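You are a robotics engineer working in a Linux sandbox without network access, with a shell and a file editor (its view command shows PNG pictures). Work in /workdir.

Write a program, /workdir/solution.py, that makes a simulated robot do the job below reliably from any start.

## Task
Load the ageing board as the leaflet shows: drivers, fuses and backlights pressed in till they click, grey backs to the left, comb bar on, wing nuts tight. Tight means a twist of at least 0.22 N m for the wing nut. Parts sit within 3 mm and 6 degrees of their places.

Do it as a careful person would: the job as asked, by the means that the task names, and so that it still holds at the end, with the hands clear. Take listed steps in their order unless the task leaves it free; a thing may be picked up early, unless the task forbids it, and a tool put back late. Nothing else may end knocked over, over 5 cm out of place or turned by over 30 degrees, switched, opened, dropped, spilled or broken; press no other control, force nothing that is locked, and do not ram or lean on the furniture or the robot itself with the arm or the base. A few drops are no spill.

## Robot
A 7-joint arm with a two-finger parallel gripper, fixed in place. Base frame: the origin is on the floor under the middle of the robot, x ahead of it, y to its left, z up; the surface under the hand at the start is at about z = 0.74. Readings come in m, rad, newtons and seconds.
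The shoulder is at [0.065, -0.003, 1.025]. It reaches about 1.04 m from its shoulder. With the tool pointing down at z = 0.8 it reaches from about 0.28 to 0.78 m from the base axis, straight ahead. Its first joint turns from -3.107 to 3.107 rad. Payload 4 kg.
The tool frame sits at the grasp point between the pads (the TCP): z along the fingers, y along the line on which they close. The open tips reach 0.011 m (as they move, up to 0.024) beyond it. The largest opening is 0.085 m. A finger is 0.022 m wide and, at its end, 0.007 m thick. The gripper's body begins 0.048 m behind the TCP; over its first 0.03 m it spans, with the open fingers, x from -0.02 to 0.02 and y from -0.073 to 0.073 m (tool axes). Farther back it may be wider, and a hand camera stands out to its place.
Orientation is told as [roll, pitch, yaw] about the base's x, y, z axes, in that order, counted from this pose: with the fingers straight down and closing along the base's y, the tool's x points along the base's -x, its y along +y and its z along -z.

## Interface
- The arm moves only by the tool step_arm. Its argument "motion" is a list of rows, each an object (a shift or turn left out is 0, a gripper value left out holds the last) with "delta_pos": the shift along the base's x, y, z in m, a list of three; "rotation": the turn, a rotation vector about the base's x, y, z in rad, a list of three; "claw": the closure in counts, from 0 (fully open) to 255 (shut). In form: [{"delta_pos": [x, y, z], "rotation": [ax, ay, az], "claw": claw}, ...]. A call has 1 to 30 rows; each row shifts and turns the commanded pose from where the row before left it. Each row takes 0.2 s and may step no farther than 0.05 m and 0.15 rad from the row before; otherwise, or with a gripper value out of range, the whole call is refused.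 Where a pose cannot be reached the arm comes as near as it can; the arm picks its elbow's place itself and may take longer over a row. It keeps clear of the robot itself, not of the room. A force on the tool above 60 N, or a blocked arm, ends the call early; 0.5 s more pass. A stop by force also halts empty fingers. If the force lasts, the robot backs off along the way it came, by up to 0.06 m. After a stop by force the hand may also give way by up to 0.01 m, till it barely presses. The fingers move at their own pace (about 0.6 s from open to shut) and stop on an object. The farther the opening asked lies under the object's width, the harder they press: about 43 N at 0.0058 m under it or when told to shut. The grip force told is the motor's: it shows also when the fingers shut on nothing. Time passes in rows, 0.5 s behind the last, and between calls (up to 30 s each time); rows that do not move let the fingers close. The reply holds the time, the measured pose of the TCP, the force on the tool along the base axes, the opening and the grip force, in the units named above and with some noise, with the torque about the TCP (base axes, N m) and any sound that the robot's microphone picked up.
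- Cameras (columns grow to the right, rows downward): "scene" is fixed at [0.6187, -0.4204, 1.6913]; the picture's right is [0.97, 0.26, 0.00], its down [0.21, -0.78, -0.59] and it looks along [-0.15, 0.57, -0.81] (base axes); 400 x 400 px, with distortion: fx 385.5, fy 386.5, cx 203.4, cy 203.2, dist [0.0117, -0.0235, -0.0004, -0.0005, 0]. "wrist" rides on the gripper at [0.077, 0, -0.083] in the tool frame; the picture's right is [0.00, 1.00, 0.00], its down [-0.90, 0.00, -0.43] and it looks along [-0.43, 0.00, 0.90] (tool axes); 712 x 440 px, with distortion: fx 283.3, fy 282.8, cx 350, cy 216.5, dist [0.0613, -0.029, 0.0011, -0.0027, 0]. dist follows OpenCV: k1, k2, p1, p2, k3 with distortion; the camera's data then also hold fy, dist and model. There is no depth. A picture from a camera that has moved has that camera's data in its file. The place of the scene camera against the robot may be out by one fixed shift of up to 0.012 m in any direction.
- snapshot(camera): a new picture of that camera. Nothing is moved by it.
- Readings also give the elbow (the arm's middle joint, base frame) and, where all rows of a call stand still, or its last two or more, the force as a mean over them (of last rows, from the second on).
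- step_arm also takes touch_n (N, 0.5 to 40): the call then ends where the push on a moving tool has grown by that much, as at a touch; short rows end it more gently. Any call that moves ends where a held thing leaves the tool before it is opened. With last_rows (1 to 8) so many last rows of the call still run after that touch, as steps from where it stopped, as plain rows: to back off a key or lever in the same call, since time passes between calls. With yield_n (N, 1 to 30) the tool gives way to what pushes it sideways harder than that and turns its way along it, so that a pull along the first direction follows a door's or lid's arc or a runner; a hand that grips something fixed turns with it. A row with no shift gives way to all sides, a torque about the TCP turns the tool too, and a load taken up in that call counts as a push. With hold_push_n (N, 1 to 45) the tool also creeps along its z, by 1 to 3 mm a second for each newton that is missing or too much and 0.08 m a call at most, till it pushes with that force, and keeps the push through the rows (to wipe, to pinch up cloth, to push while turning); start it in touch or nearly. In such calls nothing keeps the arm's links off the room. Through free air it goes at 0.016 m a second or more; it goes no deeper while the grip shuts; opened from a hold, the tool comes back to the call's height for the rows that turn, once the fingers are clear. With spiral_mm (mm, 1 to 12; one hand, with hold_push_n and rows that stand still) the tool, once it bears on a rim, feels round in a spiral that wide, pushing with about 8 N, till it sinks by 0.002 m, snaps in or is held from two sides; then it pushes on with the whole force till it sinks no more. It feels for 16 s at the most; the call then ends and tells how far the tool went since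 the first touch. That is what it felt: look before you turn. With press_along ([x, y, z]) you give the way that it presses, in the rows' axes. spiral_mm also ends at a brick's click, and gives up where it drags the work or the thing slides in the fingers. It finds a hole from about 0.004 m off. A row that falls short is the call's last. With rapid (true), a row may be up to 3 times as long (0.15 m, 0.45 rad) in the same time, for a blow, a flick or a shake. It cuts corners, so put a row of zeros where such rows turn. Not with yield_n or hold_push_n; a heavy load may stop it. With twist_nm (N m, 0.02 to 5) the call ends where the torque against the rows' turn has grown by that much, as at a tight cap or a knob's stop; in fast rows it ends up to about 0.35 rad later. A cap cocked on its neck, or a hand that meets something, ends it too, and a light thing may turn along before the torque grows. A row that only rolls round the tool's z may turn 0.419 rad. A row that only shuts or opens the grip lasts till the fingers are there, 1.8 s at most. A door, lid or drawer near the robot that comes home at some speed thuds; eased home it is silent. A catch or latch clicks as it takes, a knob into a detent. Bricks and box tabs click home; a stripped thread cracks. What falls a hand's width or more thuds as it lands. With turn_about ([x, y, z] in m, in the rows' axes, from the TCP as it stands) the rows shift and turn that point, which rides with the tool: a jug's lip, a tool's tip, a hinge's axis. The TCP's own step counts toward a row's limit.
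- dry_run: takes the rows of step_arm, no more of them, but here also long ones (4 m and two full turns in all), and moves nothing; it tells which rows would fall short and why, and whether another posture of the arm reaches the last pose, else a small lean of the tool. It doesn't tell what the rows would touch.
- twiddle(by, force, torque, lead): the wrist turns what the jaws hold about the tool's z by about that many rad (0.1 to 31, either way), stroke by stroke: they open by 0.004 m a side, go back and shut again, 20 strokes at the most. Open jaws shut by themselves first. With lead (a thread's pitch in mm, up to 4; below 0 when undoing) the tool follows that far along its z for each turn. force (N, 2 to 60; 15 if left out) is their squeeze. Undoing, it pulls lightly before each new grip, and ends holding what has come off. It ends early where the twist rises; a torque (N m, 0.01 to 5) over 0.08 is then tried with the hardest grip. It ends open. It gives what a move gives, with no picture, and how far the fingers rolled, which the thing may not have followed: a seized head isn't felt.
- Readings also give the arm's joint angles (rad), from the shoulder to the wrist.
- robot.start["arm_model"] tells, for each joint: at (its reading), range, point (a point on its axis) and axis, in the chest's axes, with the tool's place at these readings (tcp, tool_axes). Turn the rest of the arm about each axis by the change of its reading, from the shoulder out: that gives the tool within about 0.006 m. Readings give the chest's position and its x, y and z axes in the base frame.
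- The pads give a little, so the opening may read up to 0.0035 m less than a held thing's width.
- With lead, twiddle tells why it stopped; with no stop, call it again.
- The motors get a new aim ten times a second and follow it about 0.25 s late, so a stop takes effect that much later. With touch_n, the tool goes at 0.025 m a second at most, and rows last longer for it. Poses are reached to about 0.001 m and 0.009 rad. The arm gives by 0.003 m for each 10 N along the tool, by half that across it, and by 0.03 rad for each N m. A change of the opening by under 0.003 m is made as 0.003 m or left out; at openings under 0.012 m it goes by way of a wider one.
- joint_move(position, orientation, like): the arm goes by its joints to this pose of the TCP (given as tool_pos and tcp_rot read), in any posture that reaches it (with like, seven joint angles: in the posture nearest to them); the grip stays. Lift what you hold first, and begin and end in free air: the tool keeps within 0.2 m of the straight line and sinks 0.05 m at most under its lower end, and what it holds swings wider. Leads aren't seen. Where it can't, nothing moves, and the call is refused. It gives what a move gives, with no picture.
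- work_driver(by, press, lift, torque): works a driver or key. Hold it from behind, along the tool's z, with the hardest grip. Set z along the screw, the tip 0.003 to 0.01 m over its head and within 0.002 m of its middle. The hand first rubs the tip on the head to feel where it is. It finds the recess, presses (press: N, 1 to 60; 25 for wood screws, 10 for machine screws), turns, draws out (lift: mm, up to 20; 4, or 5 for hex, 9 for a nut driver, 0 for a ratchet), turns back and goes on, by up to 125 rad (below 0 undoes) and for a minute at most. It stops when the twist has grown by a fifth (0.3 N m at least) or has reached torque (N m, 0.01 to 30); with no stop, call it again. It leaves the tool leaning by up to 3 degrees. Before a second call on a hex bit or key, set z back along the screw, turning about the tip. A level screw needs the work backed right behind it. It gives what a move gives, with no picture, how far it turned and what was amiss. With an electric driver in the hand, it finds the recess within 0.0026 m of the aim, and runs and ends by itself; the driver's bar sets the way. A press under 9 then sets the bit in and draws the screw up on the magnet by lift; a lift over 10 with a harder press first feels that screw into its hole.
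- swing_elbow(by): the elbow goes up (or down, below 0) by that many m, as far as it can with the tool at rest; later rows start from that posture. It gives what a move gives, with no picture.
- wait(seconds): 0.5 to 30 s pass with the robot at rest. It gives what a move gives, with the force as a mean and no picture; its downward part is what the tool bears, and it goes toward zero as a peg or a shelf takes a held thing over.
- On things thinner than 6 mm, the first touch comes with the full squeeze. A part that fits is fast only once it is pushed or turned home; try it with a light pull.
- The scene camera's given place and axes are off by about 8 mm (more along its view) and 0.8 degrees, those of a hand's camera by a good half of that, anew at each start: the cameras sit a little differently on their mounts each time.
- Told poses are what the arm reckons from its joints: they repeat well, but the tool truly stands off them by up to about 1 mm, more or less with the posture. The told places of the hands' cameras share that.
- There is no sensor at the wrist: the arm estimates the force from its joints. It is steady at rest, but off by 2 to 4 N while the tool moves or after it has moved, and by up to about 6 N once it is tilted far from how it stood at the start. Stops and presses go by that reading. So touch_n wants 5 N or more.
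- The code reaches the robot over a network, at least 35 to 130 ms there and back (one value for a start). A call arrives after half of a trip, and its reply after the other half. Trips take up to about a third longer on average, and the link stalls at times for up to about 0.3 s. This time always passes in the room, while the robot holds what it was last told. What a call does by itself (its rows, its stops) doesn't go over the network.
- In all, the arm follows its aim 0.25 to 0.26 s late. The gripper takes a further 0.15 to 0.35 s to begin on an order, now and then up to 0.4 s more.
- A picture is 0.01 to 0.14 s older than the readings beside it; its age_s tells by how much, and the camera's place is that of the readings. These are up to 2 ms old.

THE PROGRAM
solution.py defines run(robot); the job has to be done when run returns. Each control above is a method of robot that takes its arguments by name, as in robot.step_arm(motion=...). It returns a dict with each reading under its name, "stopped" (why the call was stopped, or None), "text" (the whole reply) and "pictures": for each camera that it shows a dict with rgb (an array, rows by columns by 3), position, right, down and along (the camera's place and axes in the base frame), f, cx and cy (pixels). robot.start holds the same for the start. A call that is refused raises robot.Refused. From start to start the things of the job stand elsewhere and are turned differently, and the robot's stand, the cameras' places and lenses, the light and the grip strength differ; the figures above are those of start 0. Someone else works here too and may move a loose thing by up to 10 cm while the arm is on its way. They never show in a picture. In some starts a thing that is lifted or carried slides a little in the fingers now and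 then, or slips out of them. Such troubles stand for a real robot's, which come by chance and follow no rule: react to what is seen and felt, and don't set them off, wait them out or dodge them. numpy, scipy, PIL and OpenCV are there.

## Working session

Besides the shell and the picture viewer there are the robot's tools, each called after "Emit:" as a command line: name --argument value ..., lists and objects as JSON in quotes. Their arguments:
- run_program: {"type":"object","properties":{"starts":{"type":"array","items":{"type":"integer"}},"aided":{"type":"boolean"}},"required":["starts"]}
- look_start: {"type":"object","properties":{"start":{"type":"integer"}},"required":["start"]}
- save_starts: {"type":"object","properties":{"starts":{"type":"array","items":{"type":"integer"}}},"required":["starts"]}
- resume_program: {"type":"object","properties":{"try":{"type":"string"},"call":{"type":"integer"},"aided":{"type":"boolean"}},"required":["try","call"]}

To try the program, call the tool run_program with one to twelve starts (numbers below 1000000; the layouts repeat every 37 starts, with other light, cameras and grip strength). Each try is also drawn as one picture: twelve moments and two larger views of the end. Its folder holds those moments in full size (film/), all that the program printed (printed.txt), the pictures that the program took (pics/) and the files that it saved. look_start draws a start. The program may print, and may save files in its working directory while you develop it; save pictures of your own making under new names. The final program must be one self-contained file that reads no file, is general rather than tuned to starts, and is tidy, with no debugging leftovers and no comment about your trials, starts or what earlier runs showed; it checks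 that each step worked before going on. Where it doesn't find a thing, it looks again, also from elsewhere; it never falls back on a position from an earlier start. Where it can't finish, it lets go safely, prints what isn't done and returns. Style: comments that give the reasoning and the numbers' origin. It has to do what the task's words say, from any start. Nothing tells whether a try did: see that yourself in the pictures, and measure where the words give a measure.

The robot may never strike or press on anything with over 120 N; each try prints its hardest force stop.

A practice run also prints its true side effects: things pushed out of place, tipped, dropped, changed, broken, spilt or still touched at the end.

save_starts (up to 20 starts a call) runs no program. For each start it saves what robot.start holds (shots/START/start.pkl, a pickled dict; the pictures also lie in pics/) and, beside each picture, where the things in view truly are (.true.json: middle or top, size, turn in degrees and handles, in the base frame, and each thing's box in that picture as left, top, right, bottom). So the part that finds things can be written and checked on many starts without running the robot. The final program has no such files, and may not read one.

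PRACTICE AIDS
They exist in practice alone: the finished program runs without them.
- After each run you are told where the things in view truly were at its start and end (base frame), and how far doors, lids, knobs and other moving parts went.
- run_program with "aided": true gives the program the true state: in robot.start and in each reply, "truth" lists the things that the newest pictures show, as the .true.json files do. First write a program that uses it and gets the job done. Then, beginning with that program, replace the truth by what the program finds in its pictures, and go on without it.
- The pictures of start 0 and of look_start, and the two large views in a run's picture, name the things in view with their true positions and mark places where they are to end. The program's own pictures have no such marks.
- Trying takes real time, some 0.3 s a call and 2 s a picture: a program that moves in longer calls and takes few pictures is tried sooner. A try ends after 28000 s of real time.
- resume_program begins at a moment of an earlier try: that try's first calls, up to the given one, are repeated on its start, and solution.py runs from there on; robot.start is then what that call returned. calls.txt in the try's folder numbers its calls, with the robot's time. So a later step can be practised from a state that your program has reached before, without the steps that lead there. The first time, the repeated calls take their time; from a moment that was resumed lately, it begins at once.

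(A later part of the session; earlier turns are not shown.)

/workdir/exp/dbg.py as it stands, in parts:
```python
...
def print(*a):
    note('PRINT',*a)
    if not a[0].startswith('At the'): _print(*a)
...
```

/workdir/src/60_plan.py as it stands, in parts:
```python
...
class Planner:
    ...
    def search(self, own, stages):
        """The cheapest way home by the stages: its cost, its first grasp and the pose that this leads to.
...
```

```bash
cd /workdir && ls v/ | head -40; ls runs | head -5; grep -B14 "tighten True" runs/036_start150/log.txt | sed 's/ e=\[[^]]*\]//; s/  */ /g' | cut -c1-150
```

```text
a.png
b.png
c.png
d.png
004_start6
005_start6
006_start6
007_start6
008_start6
 #623 2 t=1218 p=[507.7 89.9 885.8] er=[ 0. -0.3 -0.2] F=[-1.3 0.11 0.09] Tz=0.12 w=48.0 
 #624 8 t=1222 p=[507.4 90.6 885.2] er=[-0.2 -0.2 0.1] F=[-2.8 0.5 -0.3] Tz=0.19 w=48.0 
 #625 4 t=1223 p=[507.4 90.3 885.4] er=[-0.4 -0.2 -0.1] F=[-2.76 0.49 -0.25] Tz=0.18 w=48.0 
 #626 2 t=1225 p=[507. 90.5 885.4] er=[ 0.1 0.2 -0. ] F=[-2.01 1.49 -0.68] Tz=0.23 w=16.0 
 #627 23{'twist_nm': 0.3} t=1230 p=[507.9 89.6 884.9] er=[-0.2 -0.1 -0.5] F=[ 0.2 -2.9 0.6] Tz=0.23 w=16.0 
 #628 2 t=1232 p=[507.5 90.6 884.9] er=[-0.2 -0.1 -0.5] F=[-0.91 -0.64 -0.32] Tz=0.23 w=48.0 
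 #629 8 t=1235 p=[507.1 90.2 885.2] er=[-0.1 -0.1 -0.1] F=[-1.5 -1.2 -1.1] Tz=0.08 w=48.0 
 #630 4 t=1236 p=[507.3 90.7 885.3] er=[-0.2 -0. -0.3] F=[-1.55 -1. -0.81] Tz=0.1 w=48.0 
 #631 2 t=1238 p=[507.6 90.1 884.5] er=[ 0.2 0. -0.2] F=[-1. 0.49 0.32] Tz=0.13 w=16.0 
 #632 23{'twist_nm': 0.3} t=1241 p=[507.7 90.5 884.4] er=[ 0.1 -0. 134.1] F=[-1.9 0.8 1. ] Tz=0.24 w=14.8 ['stopped in row 7: the torque grew by the a
 #633 3 t=1242 p=[507.7 90.6 884.4] er=[-0. -0. 0.4] F=[-2.09 -0.12 1.05] Tz=0.33 w=14.8 
 #634 3 t=1243 p=[507.7 90.6 884.4] er=[-0. -0. 0.4] F=[-0.84 0.52 0.64] Tz=0.38 w=14.8 
 #635 3 t=1244 p=[507.7 90.5 884.4] er=[-0. -0. 0.5] F=[-0.57 0.76 0.16] Tz=0.47 w=14.8 
 #636 3 t=1246 p=[507.7 90.5 884.4] er=[ 0. -0. 0.6] F=[-1.48 -0.52 0.04] Tz=0.48 w=14.8 
 tighten True (0.0s)
--
 #709 23{'twist_nm': 0.3} t=1443 p=[ 507.7 -189.7 885.5] er=[ 0.2 -0.2 0. ] F=[-1.8 -1.1 0.5] Tz=0.16 w=14.8 
 #710 2 t=1444 p=[ 507.7 -189.7 885.5] er=[ 0.2 -0.2 0. ] F=[-1.83 -0.92 0.34] Tz=0.16 w=48.0 
 #711 8 t=1448 p=[ 507.6 -189.7 885.8] er=[ 0.1 -0.1 0.1] F=[-1.1 0. -0.3] Tz=0.1 w=48.0 
 #712 4 t=1449 p=[ 507.6 -189.8 884.9] er=[-0.1 -0.1 -0.3] F=[-1.74 -0.61 0.04] Tz=0.15 w=48.0 
 #713 2 t=1451 p=[ 507.7 -189.8 884.8] er=[ 0. -0.1 -0.2] F=[-1.57 -0.75 0.15] Tz=0.13 w=14.8 
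 #714 23{'twist_nm': 0.3} t=1458 p=[ 507.7 -190. 884.2] er=[ 0.1 -0. 0.3] F=[-1.4 -0.7 -2.2] Tz=0.36 w=14.8 
 #715 2 t=1461 p=[ 507.9 -189.8 884.9] er=[ 0.1 -0. 0.3] F=[-1.81 -0.38 -1.72] Tz=0.13 w=48.0 
 #716 8 t=1464 p=[ 507.4 -189. 885.5] er=[-0.2 -0.2 0.3] F=[-1. -1. 0.1] Tz=0.17 w=48.0 
 #717 4 t=1466 p=[ 507.5 -189.2 885.5] er=[-0.2 -0.2 -0. ] F=[-1.04 -0.92 0.09] Tz=0.17 w=48.0 
 #718 2 t=1467 p=[ 507.6 -189.2 885. ] er=[-0.2 -0.2 -0. ] F=[-1.23 -1.04 0.37] Tz=0.19 w=14.8 
 #719 23{'twist_nm': 0.3} t=1469 p=[ 507.9 -189.2 884.6] er=[ 0. -0.1 151.7] F=[-1. -0.2 -0.9] Tz=0.22 w=14.8 ['stopped in row 5: the torque grew by t
 #720 3 t=1470 p=[ 507.8 -189.4 884.6] er=[-0.1 0. 0.8] F=[-1.28 -0.73 -0.2 ] Tz=0.58 w=15.2 
 #721 3 t=1472 p=[ 507.8 -189.4 884.6] er=[-0.1 0. 0.5] F=[-1.03 -1.37 -0.5 ] Tz=0.47 w=15.2 
 #722 3 t=1473 p=[ 507.8 -189.4 884.6] er=[-0.1 0. 0.6] F=[-0.34 -0.87 -0.51] Tz=0.43 w=15.2 
 tighten True (0.0s)
```

```bash
cd /workdir && cat > exp/tq.py <<'EOF'
import sys,re,glob,numpy as np
np.set_printoptions(precision=2,suppress=True,linewidth=200)
R=[]
for pat in sys.argv[1:]:
  for d in sorted(glob.glob('/workdir/runs/%s*'%pat)):
    for sec in open(d+'/log.txt').read().split('\n== ')[1:]:
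        if 'tighten True' not in sec: continue
        L=sec[:sec.index('  tighten True')].split('\n'); T=lambda l:float(re.search(r'Tz=(\S+)',l)[1])
        op=[T(l) for l in L if ' w=48' in l or ' w=47' in l]; run=[T(l) for l in L if 'twist_nm' in l and 'stopped' not in l]
        k=max(i for i,l in enumerate(L) if 'twist_nm' in l); fin=[T(l) for l in L[k+1:] if 'Tz' in l]
        R.append((np.mean(op),np.std(op),np.mean(run),np.mean(fin[-3:])-np.mean(op),len(fin),len(run)))
        print(d[-12:],'zero %.2f sd %.2f running %.2f net %.2f n %d strokes %d'%R[-1],np.array(fin)[-8:])
print(np.min(R,0),np.mean(R,0),np.max(R,0))
EOF
python exp/tq.py '03[46]'; grep -l crack runs/*/log.txt runs/*/printed.txt 2>/dev/null | head
```

```text
034_start123 zero 0.01 sd 0.09 running 0.06 net 0.45 n 4 strokes 12 [0.29 0.53 0.41 0.45]
034_start123 zero 0.03 sd 0.09 running 0.04 net 0.49 n 9 strokes 12 [0.12 0.37 0.53 0.26 0.19 0.63 0.36 0.57]
034_start124 zero -0.01 sd 0.07 running 0.05 net 0.48 n 10 strokes 12 [0.22 0.33 0.3  0.28 0.43 0.35 0.45 0.61]
034_start124 zero 0.00 sd 0.09 running 0.01 net 0.47 n 9 strokes 12 [0.21 0.29 0.33 0.25 0.32 0.41 0.49 0.51]
034_start126 zero 0.04 sd 0.08 running 0.04 net 0.44 n 5 strokes 12 [0.29 0.23 0.5  0.36 0.58]
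034_start126 zero 0.07 sd 0.06 running 0.08 net 0.39 n 7 strokes 12 [0.13 0.37 0.33 0.29 0.53 0.42 0.42]
034_start128 zero 0.05 sd 0.10 running 0.09 net 0.43 n 6 strokes 12 [0.32 0.29 0.44 0.38 0.44 0.64]
034_start128 zero 0.02 sd 0.08 running 0.05 net 0.42 n 5 strokes 12 [0.13 0.11 0.19 0.56 0.58]
034_start130 zero 0.11 sd 0.09 running 0.08 net 0.50 n 3 strokes 11 [0.51 0.59 0.74]
034_start130 zero 0.11 sd 0.07 running 0.10 net 0.35 n 4 strokes 12 [0.34 0.51 0.37 0.51]
034_start131 zero 0.11 sd 0.10 running 0.11 net 0.43 n 13 strokes 12 [0.17 0.38 0.47 0.45 0.36 0.43 0.41 0.77]
034_start131 zero 0.12 sd 0.09 running 0.12 net 0.47 n 3 strokes 12 [0.42 0.53 0.81]
034_start134 zero -0.09 sd 0.11 running -0.06 net 0.61 n 9 strokes 12 [0.23 0.31 0.56 0.43 0.33 0.45 0.51 0.59]
034_start134 zero -0.11 sd 0.10 running -0.11 net 0.63 n 6 strokes 12 [0.08 0.06 0.27 0.32 0.57 0.66]
036_start148 zero -0.06 sd 0.06 running -0.05 net 0.56 n 10 strokes 12 [0.26 0.33 0.36 0.29 0.29 0.45 0.57 0.47]
036_start148 zero -0.11 sd 0.08 running -0.10 net 0.64 n 4 strokes 12 [0.13 0.28 0.49 0.83]
036_start149 zero 0.31 sd 0.08 running 0.32 net 0.29 n 3 strokes 12 [0.51 0.6  0.68]
036_start149 zero 0.33 sd 0.06 running 0.32 net 0.36 n 3 strokes 11 [0.59 0.73 0.75]
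036_start150 zero 0.12 sd 0.09 running 0.19 net 0.32 n 4 strokes 11 [0.33 0.38 0.47 0.48]
036_start150 zero 0.17 sd 0.07 running 0.18 net 0.33 n 3 strokes 11 [0.58 0.47 0.43]
036_start151 zero 0.04 sd 0.15 running 0.06 net 0.48 n 5 strokes 11 [0.17 0.28 0.5  0.48 0.56]
036_start151 zero 0.02 sd 0.08 running 0.03 net 0.51 n 8 strokes 11 [0.18 0.2  0.46 0.37 0.29 0.27 0.65 0.69]
036_start152 zero -0.05 sd 0.06 running -0.08 net 0.52 n 15 strokes 12 [0.26 0.32 0.17 0.24 0.44 0.4  0.47 0.52]
036_start152 zero -0.01 sd 0.09 running -0.02 net 0.48 n 4 strokes 11 [0.2  0.49 0.46 0.46]
036_start153 zero -0.08 sd 0.09 running -0.06 net 0.57 n 5 strokes 12 [0.26 0.32 0.39 0.53 0.54]
036_start153 zero -0.11 sd 0.08 running -0.09 net 0.64 n 7 strokes 12 [-0.02  0.14  0.19  0.15  0.45  0.5   0.65]
036_start154 zero 0.11 sd 0.11 running 0.09 net 0.37 n 8 strokes 12 [0.31 0.22 0.14 0.32 0.41 0.56 0.34 0.53]
036_start154 zero 0.11 sd 0.09 running 0.15 net 0.37 n 8 strokes 12 [0.48 0.39 0.18 0.14 0.32 0.45 0.4  0.58]
036_start155 zero -0.06 sd 0.06 running -0.09 net 0.50 n 5 strokes 12 [0.14 0.31 0.34 0.37 0.62]
036_start155 zero -0.09 sd 0.06 running -0.07 net 0.57 n 11 strokes 11 [0.19 0.26 0.48 0.33 0.41 0.44 0.34 0.68]
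036_start156 zero -0.14 sd 0.11 running -0.20 net 0.68 n 5 strokes 12 [0.22 0.25 0.44 0.62 0.57]
036_start156 zero -0.13 sd 0.10 running -0.10 net 0.61 n 9 strokes 11 [-0.02  0.23  0.28  0.27  0.38  0.39  0.5   0.54]
036_start157 zero -0.06 sd 0.16 running -0.00 net 0.55 n 9 strokes 11 [0.2  0.33 0.28 0.43 0.38 0.37 0.51 0.58]
036_start157 zero -0.02 sd 0.11 running -0.01 net 0.50 n 5 strokes 12 [0.03 0.12 0.37 0.41 0.66]
036_start158 zero -0.17 sd 0.10 running -0.12 net 0.69 n 6 strokes 12 [0.08 0.16 0.3  0.34 0.59 0.64]
036_start158 zero -0.17 sd 0.07 running -0.13 net 0.64 n 10 strokes 11 [0.17 0.3  0.29 0.38 0.17 0.59 0.42 0.4 ]
036_start159 zero -0.03 sd 0.08 running -0.04 net 0.53 n 15 strokes 12 [0.37 0.24 0.47 0.46 0.39 0.45 0.48 0.58]
036_start159 zero 0.00 sd 0.08 running -0.02 net 0.44 n 8 strokes 11 [0.25 0.13 0.28 0.41 0.4  0.32 0.54 0.47]
[-0.17  0.06 -0.2   0.29  3.   11.  ] [ 0.01  0.09  0.02  0.49  6.92 11.68] [ 0.33  0.16  0.32  0.69 15.   12.  ]
```

```bash
cd /workdir && wc -l src/*.py && cat src/80_job.py
```

```text
   192 src/10_geom.py
   188 src/20_fit.py
   266 src/30_arm.py
   185 src/40_things.py
   381 src/50_bench.py
   375 src/60_plan.py
   293 src/70_eyes.py
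   392 src/80_job.py
  2272 total


# ---------------------------------------------------------------- the job

class Job:
    CLEAR = 0.016       # a held part's foot is this far over its socket or stud for the last picture

    def __init__(self, robot):
        self.arm, self.bench = Arm(robot), Bench()
        self.mover = Mover(self.arm, self.bench)
        self.eyes = Eyes(self.mover)
        self.undone = ["the whole job"]
        # The part in the hand, its grasp and its pose in the tool frame; where it and the tool were at first.
        self.part = self.grasp = self.held = self.origin = self.first_tool = None

    # Taking and leaving parts.

    def pick(self, part, grasp, least):
        """Takes the part if a last picture bears out at least the given share of its outline."""
        arm, kind = self.arm, part.kind
        for _ in range(2):
            hover = backed(part.pose @ grasp.hand, HOVER)
            # The bar's place along its length shows only at an end, so the camera goes over one.
            aside = hover.shifted(level(hover.x) * 0.075).raised(0.02)
            if kind is BAR and self.mover.possible(aside, hand_boxes(grasp.opening), self.bench.obstacles()):
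                hover = aside
            self.mover.go(hover, grasp.opening)
            pose, share = self.eyes.refit(self.eyes.shoot(), part)
            if share < least:
                raise Trouble(f"the {kind.name} is not where it was")
            moved, part.pose = np.linalg.norm(pose(kind.middle) - part.middle), pose
            if moved < 3 * MM:
                break
        tool = part.pose @ grasp.hand
        if span(backed(tool, HOVER).p - arm.aim.p) > 0.01:
            self.mover.go(backed(tool, HOVER))
        arm.move(backed(tool, HOVER - 0.01))
        # For a thin part that lies flat every tenth of a mm counts, so the tips go down till they touch.
        gap = hand_boxes(grasp.opening)[FINGERS].at(tool).corners()[..., 2].min() - self.bench.under(part.middle)[2]
        further = gap + 2 * MM if gap < 3 * MM and grasp.depth < 6 * MM else 0
        if arm.lower(tool.p[2] - further, 7 if further else 12, rising(tool)) > further + 2.5 * MM:
            raise Trouble(f"something keeps the fingers off the {kind.name}")
        arm.grip(0)
        # Closing centres the part between the pads and squares it to them.
        held = arm.pose.inv() @ part.pose
        centre = held(grasp.hand([0, 0, tip_reach(grasp.width)]))
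        held = held.turned(turn_onto(held.R @ grasp.axis, EY), centre).shifted(-EY * centre[1])
        self.part, self.grasp, self.held, self.origin, self.first_tool = part, grasp, held, part.pose, arm.pose
        part.doubt(part.pose)
        self.check_grip()
        self.mover.rise()
        self.check_grip()

    def check_grip(self):
        if abs(self.arm.width - self.grasp.width) > min(2.5 * MM, self.grasp.width / 2):
            raise Trouble(f"the {self.part.kind.name} is not in the fingers as it should be")

    def carry(self, pose):
        """Brings the held part to the pose."""
        self.mover.go(pose @ self.held.inv(), load=self.part.kind.boxes.at(self.held).grown(2 * MM))
        self.check_grip()

    def let_go(self, pose):
        """Opens the fingers and lifts them off the part, which is now at the pose."""
        self.arm.ease_off()
        self.arm.grip(self.grasp.opening)
        self.part.pose, self.part = pose, None
        self.mover.rise()

    def sink(self, tool, slack):
        """Lowers the held part till it rests. Where it catches more than `slack` over the tool's pose,
        on a holder's rim, a stud's top or the shoulder under its thread, it feels round for the hole."""
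        above = np.inf
        while True:
            before, above = above, self.arm.lower(tool.p[2] - 7 * MM, 7) - 7 * MM
            self.check_grip()
            if above < slack or above > before - 2 * MM:
                return above < slack
            self.arm.press(10, spiral_mm=3)

    def check_hold(self, pressed=False):
        """Takes a picture, and reads from it how the part now sits in the hand."""
        view, before = self.eyes.shoot(), self.held
        self.held = self.eyes.in_hand(view, self.part.kind, before, self.first_tool, pressed)
        for flip in self.part.kind.flips[1:]:
            if np.linalg.norm(turn_between(self.held.R, before.R @ flip.R)) < 1:
                self.origin = self.origin @ flip
                raise Trouble(f"the {self.part.kind.name} is the other way round")
        return view

    def set_down(self, pose):
        """Puts the held part down at the pose, by feel. A holder's mouth can be 25 mm above that.
        A part that has sunk into a holder is placed by it; any other has to be looked at again."""
        part = self.part
        self.carry(pose.raised(0.04))
        self.check_hold()
        tool = pose @ self.held.inv()
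        self.arm.move(tool.raised(0.032))
        sunk = self.sink(tool, 4 * MM)
        self.let_go(pose)
        part.measured = False
        if not (sunk and any(np.allclose(pose.p, holder.p) for holder in self.bench.empty_holders(part))):
            part.doubt(pose)

    def shove(self, part, tool, shift):
        """Pushes a part with the shut finger tips. They feel for the top that it lies on, to stay just over it."""
        arm = self.arm
        part.pushed_at.append(part.middle)
        self.mover.lower_tips(tool, 1.5 * MM)
        arm.ease_off()
        part.doubt(part.pose.shifted(shift * [1, 1, 0]))
        if arm.rows(arm.path([arm.aim.shifted(shift)], 5 * MM), touch_n=15):
            arm.aim = arm.pose
        arm.move(arm.aim.shifted(-3 * MM * unit(shift)))
        self.mover.rise()

    def put_aside(self, tube):
        """Stands a tube that is in the way on the table, with room for the hand all round it."""
        for spot in self.bench.free_spots(tube, tube.middle, 0.1):
            if step := Planner(self.mover, tube, flat_pose(spot)).plan(0):
                try:
                    self.pick(tube, step[0], 0.58)
                    self.set_down(step[1])
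                except Trouble:
                    self.recover(tube)
                return self.eyes.find(tube)
        return False

    def recover(self, part):
        """Frees the hand after a trouble. A part that it still holds goes back where it came from."""
        arm, bench, part = self.arm, self.bench, self.part or part
        arm.ease_off()
        if self.part:
            arm.grip(0)
            now = arm.pose @ self.held
            lifted = np.linalg.norm(now.p - self.origin.p) > 5 * MM
            if lifted and arm.width > 1.5 * MM:
                self.grasp = self.grasp._replace(width=arm.width, opening=max(self.grasp.opening, arm.width + 6 * MM))
                return self.set_down(self.origin)
            part.doubt(part.kind.resting(now.R, bench.under(now(part.kind.middle))) if lifted else self.origin)
            self.part = None
            arm.grip(max(self.grasp.opening, arm.width + 6 * MM))
        elif part.pose:
            part.doubt(part.pose)
        self.mover.rise()

    # Fitting parts.

    def line_up(self, slot, home, pressed):
        """Holds the part just over its slot, by a picture of both. Returns the tool's pose for the
        part's being home."""
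        self.carry(home.raised(slot.depth + self.CLEAR))
        view = self.check_hold(pressed)
        board = self.eyes.board_near(view, slot, slot.kind.boxes.at(self.arm.pose @ self.held))
        tool = board @ self.bench.board.inv() @ home @ self.held.inv()
        self.arm.move(tool.raised(slot.depth + self.CLEAR / 2))
        return tool

    def enter(self, tool, slot):
        """Lowers the part into its socket or onto its stud; if it lands on the rim, it feels round.
        Returns whether it got past the rim."""
        arm, rim = self.arm, tool.p[2] + slot.depth - 0.8 * MM
        arm.lower(max(tool.p[2], rim - 9 * MM), 8)
        self.check_grip()
        if arm.pose.p[2] > rim:
            arm.press(12, spiral_mm=3)
        return arm.pose.p[2] < rim

    def plug(self, tool, slot):
        """Pushes harder step by step till the part clicks. Before the last steps it feels round, in case
        the part stands on the rim after all. Returns whether the part is in its socket, clicked or not."""
        self.enter(tool, slot)
        for force in (20, 28, 35, None, 25, 35):
            self.check_grip()
            if force:
                self.arm.push(force)
            else:
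                self.arm.ease_off()
                self.arm.press(12, spiral_mm=3)
            if self.clicked():
                return True
            off = self.arm.pose.p - tool.p
            if span(off) > 4 * MM or off[2] < -4 * MM:      # beside the socket, or the part turns in the grip
                return False
        return off[2] < slot.depth - 0.8 * MM

    def clicked(self):
        return "snap" in self.arm.sounds or "click" in self.arm.sounds

    def push_home(self, part):
        """Above 36 N a part slides in the grip, so a stiffer one is pushed with the shut finger tips.
        They go on pushing only while they stay on its top."""
        arm, top = self.arm, part.pose @ flat_pose(UP * part.kind.corners[:, 2].max())
        self.mover.touch(top, 8 * MM, part)
        for force in (20, 30, 38, 45, 51):      # a fit takes up to 45 N, and the reading may be 6 N too high
            arm.push(force)
            off = arm.pose.p - top.p - UP * tip_reach(0)
            if self.clicked() or span(off) > 4 * MM or off[2] < -1.5 * MM:
                break
        arm.ease_off()
        self.mover.rise()

    def slide_on(self, tool, slot):
        """A tube or the bar goes down the studs till it rests."""
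        if not self.sink(tool, 12 * MM):     # the part may have slid in the grip by 6 mm, and the bar catch 5 mm up
            return False
        if slot.kind is BAR:
            # One end may still sit on a stud's shoulder, 3 mm high; a wiggle under a light push frees it.
            wiggle = [self.arm.aim.nudged([*mm(1.5 * np.sin(t), 1.5 * np.sin(1.5 * t), 0), 0, 0, 0.012 * np.sin(2.5 * t)])
                      for t in np.linspace(0, 4 * np.pi, 29)[1:]]
            self.arm.press(5, self.arm.path(wiggle))
            self.arm.press(10)
        return True

    def start_thread(self, tool, slot):
        """Gives the nut its first turn as it is held, with a light push, as far as the wrist goes. It may
        be held off its middle, so the hand goes round the nut's axis and not its own."""
        arm = self.arm
        if not self.enter(tool, slot):
            return False
        angles = np.arange(0, -2.6 - arm.joints[6], -0.14)
        arm.press(6, [arm.STILL] + arm.path(arm.aim.turned(UP * angle, arm.aim(self.held.p)) for angle in angles))
        self.check_grip()
        return True

    def run_down(self, nut, home):
        """Screws the nut down in half turns till it is tight. The pads take its 16 mm hub, with the
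        wings between them so that it cannot slip; opened to 48 mm they pass round the wings."""
        arm, hub, wide = self.arm, 16 * MM, 48 * MM
        last = bearing(home.p) - 60 * DEG       # the hand's yaw at the end of each stroke
        height, stroke = nut.pose.p[2] - home.p[2], (bearing(nut.pose.x) - last - 0.1) % np.pi + 0.1
        for count in range(24):     # about 12 are needed
            height -= PITCH * stroke / (2 * np.pi)
            tool = Pose(home.p + UP * (max(height, 0) + 3.5 * MM + tip_reach(hub)), hand_axes(heading(last + stroke)))
            if count:
                arm.roll(np.pi, 0.4)
            else:
                self.mover.go(tool.raised(0.025), wide)
            arm.move(tool, step=0.015)
            arm.grip(0)
            try:
                if abs(arm.width - hub) > 3 * MM:
                    raise Trouble("the wing nut is not on its stud")
                while (left := wrap(stance(arm.aim)[0] - last - 1) + 1) > 0.05:
                    if arm.roll(-left, twist_nm=0.3) and self.tighten():
                        return
            finally:
                arm.grip(wide)
            stroke = wrap(stance(arm.aim)[0] - last) + np.pi
        raise Trouble("the wing nut does not get tight")

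    def tighten(self):
        """Turns on in small steps and reads the twist at rest after each. A reading is off by up to
        0.15 N m, so the mean of three has to reach twice the 0.22 N m that count as tight."""
        arm, twists = self.arm, []
        for _ in range(25):
            arm.rows(arm.roll_rows(-0.04, 0.05) + [arm.STILL] * 2)
            twists.append(arm.reply["wrist_torque"][2])
            if sum(twists[-3:]) / 3 > 2 * 0.22:
                return True
            if len(twists) >= 5 and sum(twists[-3:]) / 3 < 0.2:     # the stop was only noise
                break
        return False

    def insert(self, slot, home):
        """Gets the held part into its socket or onto its stud, and lets go of it."""
        arm = self.arm
        method = {TUBE: self.slide_on, BAR: self.slide_on, NUT: self.start_thread}.get(slot.kind, self.plug)
        for tries in range(3):
            tool = self.line_up(slot, home, tries > 0)
            if method(tool, slot):
                now = arm.pose @ self.held
                return self.let_go(Pose([*home.p[:2], now.p[2]], now.R) if slot.kind is NUT else home)
            arm.ease_off()
            slid = arm.pose.p[2] - tool.p[2] - slot.depth
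            if slot.kind is CARD and abs(slid) < 7 * MM:        # it stands on the rim, which tells where its foot is
                self.held = arm.pose.inv() @ (arm.pose @ self.held).raised(-slid)
            arm.move(arm.aim.raised(tool.p[2] + slot.depth + self.CLEAR - arm.aim.p[2]), step=0.01)
        raise Trouble(f"the {slot.name} does not go in")

    def is_down(self, part, home):
        """Whether a part in its slot needs no more pushing. A shoulder or a backlight can hold an
        end of the bar up by 3 to 5 mm, which a touch beside each stud shows."""
        if part.kind is not BAR:
            return self.clicked() or not part.kind.clicks
        heights = []
        for x in STUDS:
            heights.append(self.mover.touch(home @ flat_pose(mm(0.8 * x, 0, 14)), 8 * MM, part))
            self.mover.rise()
        return np.abs(heights).max() < 1.6 * MM

    def secure(self, part, slot, home):
        """Sees to it that a part in its slot is tight or all the way down, and is still there with the hand off it."""
        if part.kind is NUT:
            self.run_down(part, home)
            return self.mover.rise()
        if part.kind.clicks and not self.clicked():
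            self.push_home(part)
        if not self.is_down(part, home):
            raise Trouble(f"the {slot.name} is not all the way down")
        if not self.eyes.confirm(part):
            raise Trouble(f"the {slot.name} has not stayed in its place")

    def advance(self, part, slot, chance, stir):
        """Takes the part one step on its way to the slot. Returns whether it is there now."""
        home = self.bench.board @ slot.pose
        off = part.middle - home(part.kind.middle)
        inside = span(off) < 3 * MM and part.pose.tilt < 6 * DEG and off[2] < (slot.depth if part.kind is NUT else 3 * MM)
        if not (inside and self.is_down(part, home)):
            planner = Planner(self.mover, part, home)
            step = planner.plan(chance)
            if step is None and (tube := planner.blocker()) and self.put_aside(tube):
                return False
            poor = step is None or stir or step[0].cost > SHAKY and len(part.pushed_at) < 3
            if poor and (push := planner.shove()):
                self.shove(part, *push)
                return False
            if step is None:
                raise Trouble(f"the {slot.name} cannot be gripped where it lies")
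            grasp, goal = step
            self.arm.sounds = ""
            self.pick(part, grasp, 0.35 if chance else 0.58)       # after a trouble its pose is fresh
            if not np.allclose(goal.p, home.p):
                self.set_down(goal)
                return False
            self.insert(slot, goal)
        self.secure(part, slot, home)
        return True

    def load(self, slot):
        """Brings a part of the right kind and colour to the slot, starting afresh after each trouble.
        Returns whether that worked."""
        spare = [p for p in self.bench.parts if (p.kind, p.colour, p.fitted) == (slot.kind, slot.colour, False)]
        if not spare:
            raise Trouble(f"there is no part for the {slot.name}")
        part, troubles, upset = min(spare, key=lambda p: (p.given_up, p.pose is None)), 0, False
        self.arm.sounds = ""
        for _ in range(30):
            try:
                stir = upset and troubles == 5      # a part that gives much trouble is shifted first
                if upset:
                    self.recover(part)
                upset = False
                if troubles > 7 or part.pose is None and not self.eyes.find(part):
                    break
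                if self.advance(part, slot, 0.5 * troubles, stir):
                    part.fitted = True
                    self.undone.remove(slot.name)
                    return True
            except TROUBLES as trouble:
                print(f"At the {slot.name}: {trouble}.")
                troubles, upset = troubles + 1, True
        if upset:
            self.recover(part)
        part.given_up += 1
        return False

    def work(self):
        self.eyes.survey()
        slots = leaflet_steps(self.bench.zone_colours)
        self.undone = [slot.name for slot in slots]
        for part in self.bench.parts:
            with contextlib.suppress(*TROUBLES):        # it is looked for again when its turn comes
                self.eyes.find(part)
        for kind, waiting in itertools.groupby(slots, key=lambda slot: slot.kind):
            # A part that has fallen in among its like may come free only when they are gone.
            for _ in range(2):
                waiting = [slot for slot in waiting if not self.load(slot)]
            if waiting:
                raise Trouble(f"the {waiting[0].name} could not be fitted")

    def put_back(self):
        """A part that is still held goes back where it came from; failing that, it is lowered till it touches."""
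        with contextlib.suppress(Trouble):
            if self.part:
                self.recover(self.part)
        if self.part:
            self.arm.lower(self.bench.table, 7)
            self.let_go(self.arm.pose @ self.held)

    def withdraw(self):
        self.arm.move(self.arm.aim.raised(max(0, self.bench.table + 0.25 - self.arm.aim.p[2])))


def run(robot):
    job = Job(robot)
    for step in (job.work, job.put_back, job.withdraw):
        try:
            step()
        except Exception as trouble:        # whatever it is, the hand still has to let go and get clear
            print(f"Stopped: {trouble}.")
    print("Not done: " + ", ".join(job.undone) if job.undone else "The board is loaded.")
```

```bash
cd /workdir && cat src/30_arm.py && cat mk.sh && cat exp/tq.py
```

```text
# ---------------------------------------------------------------- the arm

TOOL_DOWN = np.diag([-1.0, 1.0, -1.0])      # the tool's axes at roll = pitch = yaw = 0
DOWN = [0.0, 0.0, -1.0]
FULL_OPEN = 0.0853
WRIST = 0.31                                # from the TCP back to where the wrist bends (arm_model)
CAMERA = np.array([0.077, 0.0, -0.083])     # the hand camera's place in the tool frame


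def tip_reach(width):
    """How far the finger tips stand beyond the TCP. The fingers swing on 57.5 mm links, which
    gives the stated 11 mm when open and 24 mm when shut."""
    return np.sqrt(0.0575 ** 2 - (width / 2 - 0.0056) ** 2) - 0.033


@functools.lru_cache(maxsize=256)
def hand_boxes(width):
    """The hand in the tool frame, as measured by lowering it onto a stud: for each finger the pad, two
    steps of its backing and its link; then the knuckles, the gripper's body, the round wrist (two boxes
    crosswise), the hand camera and the arm's own camera housing."""
    y, tip, body = width / 2 / MM, tip_reach(width) / MM, 63 + 10 * (width / FULL_OPEN) ** 2
    fingers = [box((-x, x), (s * (y + inner), s * (y + outer)), (tip - back, tip - front)) for s in (-1, 1)
               for x, inner, outer, front, back in ((11, 0, 7.5, 0, 39), (11, 3, 11.5, 6, 13), (13.5, 3, 15.5, 13, 39),
                                                    (16, 1, 33, 39, 59))]
    return Boxes.around(*fingers, centred(0, 0, 16, min(y + 42, body), (-50, tip - 59)),
                        centred(0, 0, 20, body, (-78, -48)),
                        centred(0, 0, 50, 36, (-360, -76)), centred(0, 0, 36, 50, (-360, -76)),
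                        box((40, 105), (-28, 28), (-112, -57)), box((40, 86), (-45, 45), (-190, -135)))


# Of the hand's boxes: the fingers, all behind them, what the hand camera sees, and what may be lowest.
FINGERS, BEHIND, IN_VIEW, LOWEST = slice(8), slice(8, None), slice(10), [0, 4, 10, 12]


def hand_axes(side, lean=0.0):
    """Tool axes with the camera on the level side `side`; lean > 0 swings the fingers that way."""
    x = level(side)
    y = np.cross(-UP, x)
    return turn(y * lean) @ np.column_stack([x, y, -UP])


def tips_at(R, point):
    """The tool's pose with axes R that has the shut finger tips (22 by 15 mm) standing on the point.
    If they lean, they stand on a corner."""
    return pose_with(R, UP * tip_reach(0), point + UP * (np.abs(R[2, :2]) @ mm(11, 7.5)))


def rising(tool):
    """The steepest way up that slides along the pads' faces."""
    return unit(UP - tool.y[2] * tool.y)


def backed(tool, distance):
    return tool.shifted(distance * rising(tool))


def stance(pose):
    """The yaw and lean of hand_axes that come nearest to the pose, and the turn left over."""
    side = level(np.cross(pose.y, -UP))
    lean = np.arctan2(pose.z @ side, -pose.z[2])
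    return bearing(side), lean, hand_axes(side, lean).T @ pose.R


def sweep(a, b, bulge, step=0.03, swing=0.12):
    """Poses on the way from a to b. The wrist goes round the base on an arc, which bulges outwards by
    so much. The hand yaws the way round that keeps its camera from passing the robot's side, where
    the last joint ends."""
    ends = []
    for pose in (a, b):
        yaw, lean, rest = stance(pose)
        wrist = pose.p - WRIST * pose.z
        ends.append([span(wrist), bearing(wrist), pose.p[2], wrap(yaw - bearing(wrist)), lean,
                     *Rotation.from_matrix(rest).as_rotvec()])

    def poses(count):
        for k, (radius, out, z, yaw, lean, *rest) in enumerate(np.linspace(*ends, count + 1)):
            R, radius = hand_axes(heading(out + yaw), lean) @ turn(rest), radius + bulge * np.sin(np.pi * k / count)
            yield Pose([*(radius * heading(out) + WRIST * R[:, 2])[:2], z], R)

    trial = list(poses(10))
    pace = max(max(np.linalg.norm(q.p - p.p) / step, np.linalg.norm(turn_between(p.R, q.R)) / swing)
               for p, q in zip(trial, trial[1:]))
    return list(poses(int(10 * pace) + 1))


class Kinematics:
    """The arm's joint angles with the elbow at its highest, where the third joint is at 0."""

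    def __init__(self, start):
        chest = Pose(start["chest position"], np.array(start["chest axes"]).T)
        first, shoulder, _, elbow, _, wrist, _ = chest(start["arm_model"]["point"])
        self.shoulder = np.append(first[:2], shoulder[2])
        self.upper, self.lower = np.linalg.norm(elbow - shoulder), np.linalg.norm(wrist - elbow)

    def angles(self, p, R):
        """The seven angles for a tool pose, or for arrays of poses; NaN where the arm is too short."""
        x, y, z = np.moveaxis(p - WRIST * R[..., 2] - self.shoulder, -1, 0)
        bend = (x * x + y * y + z * z - self.upper ** 2 - self.lower ** 2) / (2 * self.upper * self.lower)
        q1, q4 = np.arctan2(y, x), np.arccos(np.where(np.abs(bend) < 1, bend, np.nan))
        q2 = np.arctan2(np.hypot(x, y), z) - np.arctan2(self.lower * np.sin(q4), self.upper + self.lower * np.cos(q4))
        # The last three joints are the Euler angles of the tool in a frame whose z is the forearm.
        forearm = Rotation.from_euler("ZY", np.nan_to_num(np.stack([q1, q2 + q4], -1))).as_matrix()
        M = forearm.swapaxes(-1, -2) @ R
        return np.stack([q1, q2, 0 * q1, q4, -np.arctan2(M[..., 1, 2], M[..., 0, 2]),
                         np.arccos(np.clip(M[..., 2, 2], -1, 1)), np.arctan2(M[..., 2, 1], M[..., 2, 0])], -1)

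    def strain(self, p, R):
        """Grows as the joints near their ends, and is infinite at them. A nearly straight elbow cannot
        follow small corrections, and a nearly straight wrist may flip over."""
        q = self.angles(p, R)[..., 3:]
        outside = np.abs(q - [1.475, 0, 1.1, 0]) - [0.775, 1.6, 0.6, 2.4]       # of the ranges that are easy
        strain = 0.05 * (q[..., 1] ** 2 + q[..., 3] ** 2) + np.maximum(outside, 0) @ [2, 2, 3, 2]
        return np.where((outside < [0.2, 0.5, 0.25, 0.5]).all(-1), strain, np.inf)

    def forearm(self, tool):
        """A box round the arm from the elbow to the wrist."""
        q = self.angles(tool.p, tool.R)
        frame = Pose(tool.p - WRIST * tool.z, turn(UP * q[0]) @ turn(EY * (q[1] + q[3])))
        return Boxes.around(box((-50, 50), (-50, 50), (-self.lower / MM, 0))).at(frame)


class Arm:
    """Moves by poses instead of rows, and keeps the last readings and the sounds heard.

    The arm follows its commanded pose with a dead band of 1 mm and 0.009 rad. Rows are counted
    from that commanded pose, so it is tracked here as `aim`; counting from the measured pose
    would add the dead band twice.
    """

    STILL = {"delta_pos": [0.0, 0.0, 0.0]}
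    GIVE, SWAY = 0.46 * MM, 0.15 * MM       # the arm yields upwards and outwards by this for each newton of a push

    def __init__(self, robot):
        self.robot, self.reply = robot, robot.start
        self.kinematics = Kinematics(robot.start)
        self.aim, self.sounds = self.pose, ""

    @property
    def pose(self):
        return Pose(self.reply["tool_pos"],
                    Rotation.from_euler("xyz", self.reply["tcp_rot"]).as_matrix() @ TOOL_DOWN)

    @property
    def width(self):
        return self.reply["width"]

    @property
    def force(self):
        return np.array(self.reply.get("mean force", self.reply["contact_force"]))

    @property
    def joints(self):
        return np.array(self.reply["joint angles"])

    def call(self, name, **arguments):
        try:
            self.reply = getattr(self.robot, name)(**arguments)
        except self.robot.Refused as refusal:
            raise Trouble(f"{name} was refused: {refusal}") from None
        self.sounds += str(self.reply.get("heard", ""))
        return self.reply["stopped"]

    def rows(self, rows, **options):
        """Runs rows in as many calls as they need. Returns why it stopped early, or None."""
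        for k in range(0, len(rows), 30):
            for row in rows[k:k + 30]:
                self.aim = self.aim.nudged(row.get("delta_pos", [0.0] * 3) + row.get("rotation", [0.0] * 3))
            stopped = self.call("step_arm", motion=rows[k:k + 30], **options)
            if "out of reach" in self.reply["text"]:
                self.aim = self.pose
                raise Trouble("the arm does not reach")
            if stopped:
                return stopped
        return None

    def path(self, poses, step=0.048, swing=0.148):
        """Rows from the commanded pose through the given poses in straight lines."""
        rows, last = [], self.aim
        for pose in poses:
            shift, rotation = pose.p - last.p, turn_between(last.R, pose.R)
            n = int(max(np.linalg.norm(shift) / step, np.linalg.norm(rotation) / swing)) + 1
            rows += [{"delta_pos": (shift / n).tolist(), "rotation": (rotation / n).tolist()}] * n
            last = pose
        return rows

    def move(self, *poses, step=0.048, opening=None):
        """A move through free air."""
        rows = self.path(poses, step) + [self.STILL] * 3       # the arm takes a second to settle
        if opening is not None:
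            rows[0] = dict(rows[0], claw=self.claw(opening))
        stopped = self.rows(rows)
        off = np.concatenate([self.pose.p - self.aim.p, turn_between(self.aim.R, self.pose.R)])
        if stopped:
            self.aim = self.pose
            raise Trouble(f"a move was stopped: {stopped}")
        # Beyond the dead band the commanded pose is not where it was thought to be.
        if np.linalg.norm(off[:3]) > 2.5 * MM or np.linalg.norm(off[3:]) > 0.025:
            self.aim = self.pose
        else:
            self.aim = self.aim.nudged(0.2 * off)

    def lower(self, z, touch, way=UP):
        """Goes down along the line `way` to the height z, or till it meets `touch` newtons. Returns by
        how much it stayed above z."""
        def level_with(height):
            return self.aim.shifted(way * (height - self.aim.p[2]) / way[2])

        if self.rows(self.path([level_with(z)], 4 * MM), touch_n=touch):
            self.aim = level_with(self.pose.p[2])
        return self.pose.p[2] - z

    def press(self, force, rows=(STILL,) * 5, **options):
        """Pushes straight down through the rows. Returns why it stopped early, or None.
        A spiral leaves the aim where the tool is."""
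        stopped = self.rows(list(rows), hold_push_n=force, press_along=DOWN, **options)
        base = self.pose if options else self.aim
        self.aim = base.raised(self.pose.p[2] - self.GIVE * self.force[2] - base.p[2])
        return stopped

    @staticmethod
    def roll_rows(angle, pace):
        n = int(abs(angle) / pace) + 1
        return [{"rotation": [0.0, 0.0, angle / n]}] * n

    def roll(self, angle, pace=0.14, **options):
        """Turns about the upright by `pace` rad a row. Returns why it stopped early, or None."""
        stopped = self.rows(self.roll_rows(angle, pace), **options)
        if stopped:
            self.aim = self.pose
        return stopped

    def push(self, force):
        """Brings the downward push to `force`. Unlike a press it does not follow a thing that gives way,
        and it makes up for the sway, which would jam a part in its socket."""
        shift = (self.force[2] - force) * (self.GIVE * UP + self.SWAY * level(self.aim.p))
        self.rows(self.path([self.aim.shifted(shift)], 4 * MM) + [self.STILL] * 3)

    def ease_off(self):
        """Takes the push away without pulling. Up to 4 N may be the reading's own error."""
        for _ in range(3):
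            if self.force[2] > 4:
                self.push(2)

    def raise_elbow(self):
        """Rows let the elbow drift sideways, and in the end the wrist's joints run out of travel."""
        if abs(self.joints[2]) > 0.45 and self.joints[1] > 0.2:
            self.call("swing_elbow", by=0.3)

    @property
    def twisted(self):
        """Whether the wrist has flipped over, which turns its first and last joints by half a turn."""
        return np.abs(self.joints - self.kinematics.angles(self.aim.p, self.aim.R))[4:].max() > 2

    def joint_move(self, pose, like):
        angles = Rotation.from_matrix(pose.R @ TOOL_DOWN).as_euler("xyz")
        self.call("joint_move", position=pose.p.tolist(), orientation=angles.tolist(), like=list(map(float, like)))
        self.aim = self.pose

    @staticmethod
    def claw(opening):
        return int(np.clip(round((FULL_OPEN - opening) * 3000), 0, 255))    # 3 counts to the mm

    def grip(self, opening):
        self.rows([{"claw": self.claw(opening)}, self.STILL])
#!/bin/sh
# mk.sh [extra files]: development build with logging
cd /workdir && cat src/*.py exp/dbg.py "$@" > solution.py && python -m pyflakes solution.py 2>/dev/null | head; python -m py_compile solution.py
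import sys,re,glob,numpy as np
np.set_printoptions(precision=2,suppress=True,linewidth=200)
R=[]
for pat in sys.argv[1:]:
  for d in sorted(glob.glob('/workdir/runs/%s*'%pat)):
    for sec in open(d+'/log.txt').read().split('\n== ')[1:]:
        if 'tighten True' not in sec: continue
        L=sec[:sec.index('  tighten True')].split('\n'); T=lambda l:float(re.search(r'Tz=(\S+)',l)[1])
        op=[T(l) for l in L if ' w=48' in l or ' w=47' in l]; run=[T(l) for l in L if 'twist_nm' in l and 'stopped' not in l]
        k=max(i for i,l in enumerate(L) if 'twist_nm' in l); fin=[T(l) for l in L[k+1:] if 'Tz' in l]
        R.append((np.mean(op),np.std(op),np.mean(run),np.mean(fin[-3:])-np.mean(op),len(fin),len(run)))
        print(d[-12:],'zero %.2f sd %.2f running %.2f net %.2f n %d strokes %d'%R[-1],np.array(fin)[-8:])
print(np.min(R,0),np.mean(R,0),np.max(R,0))
```

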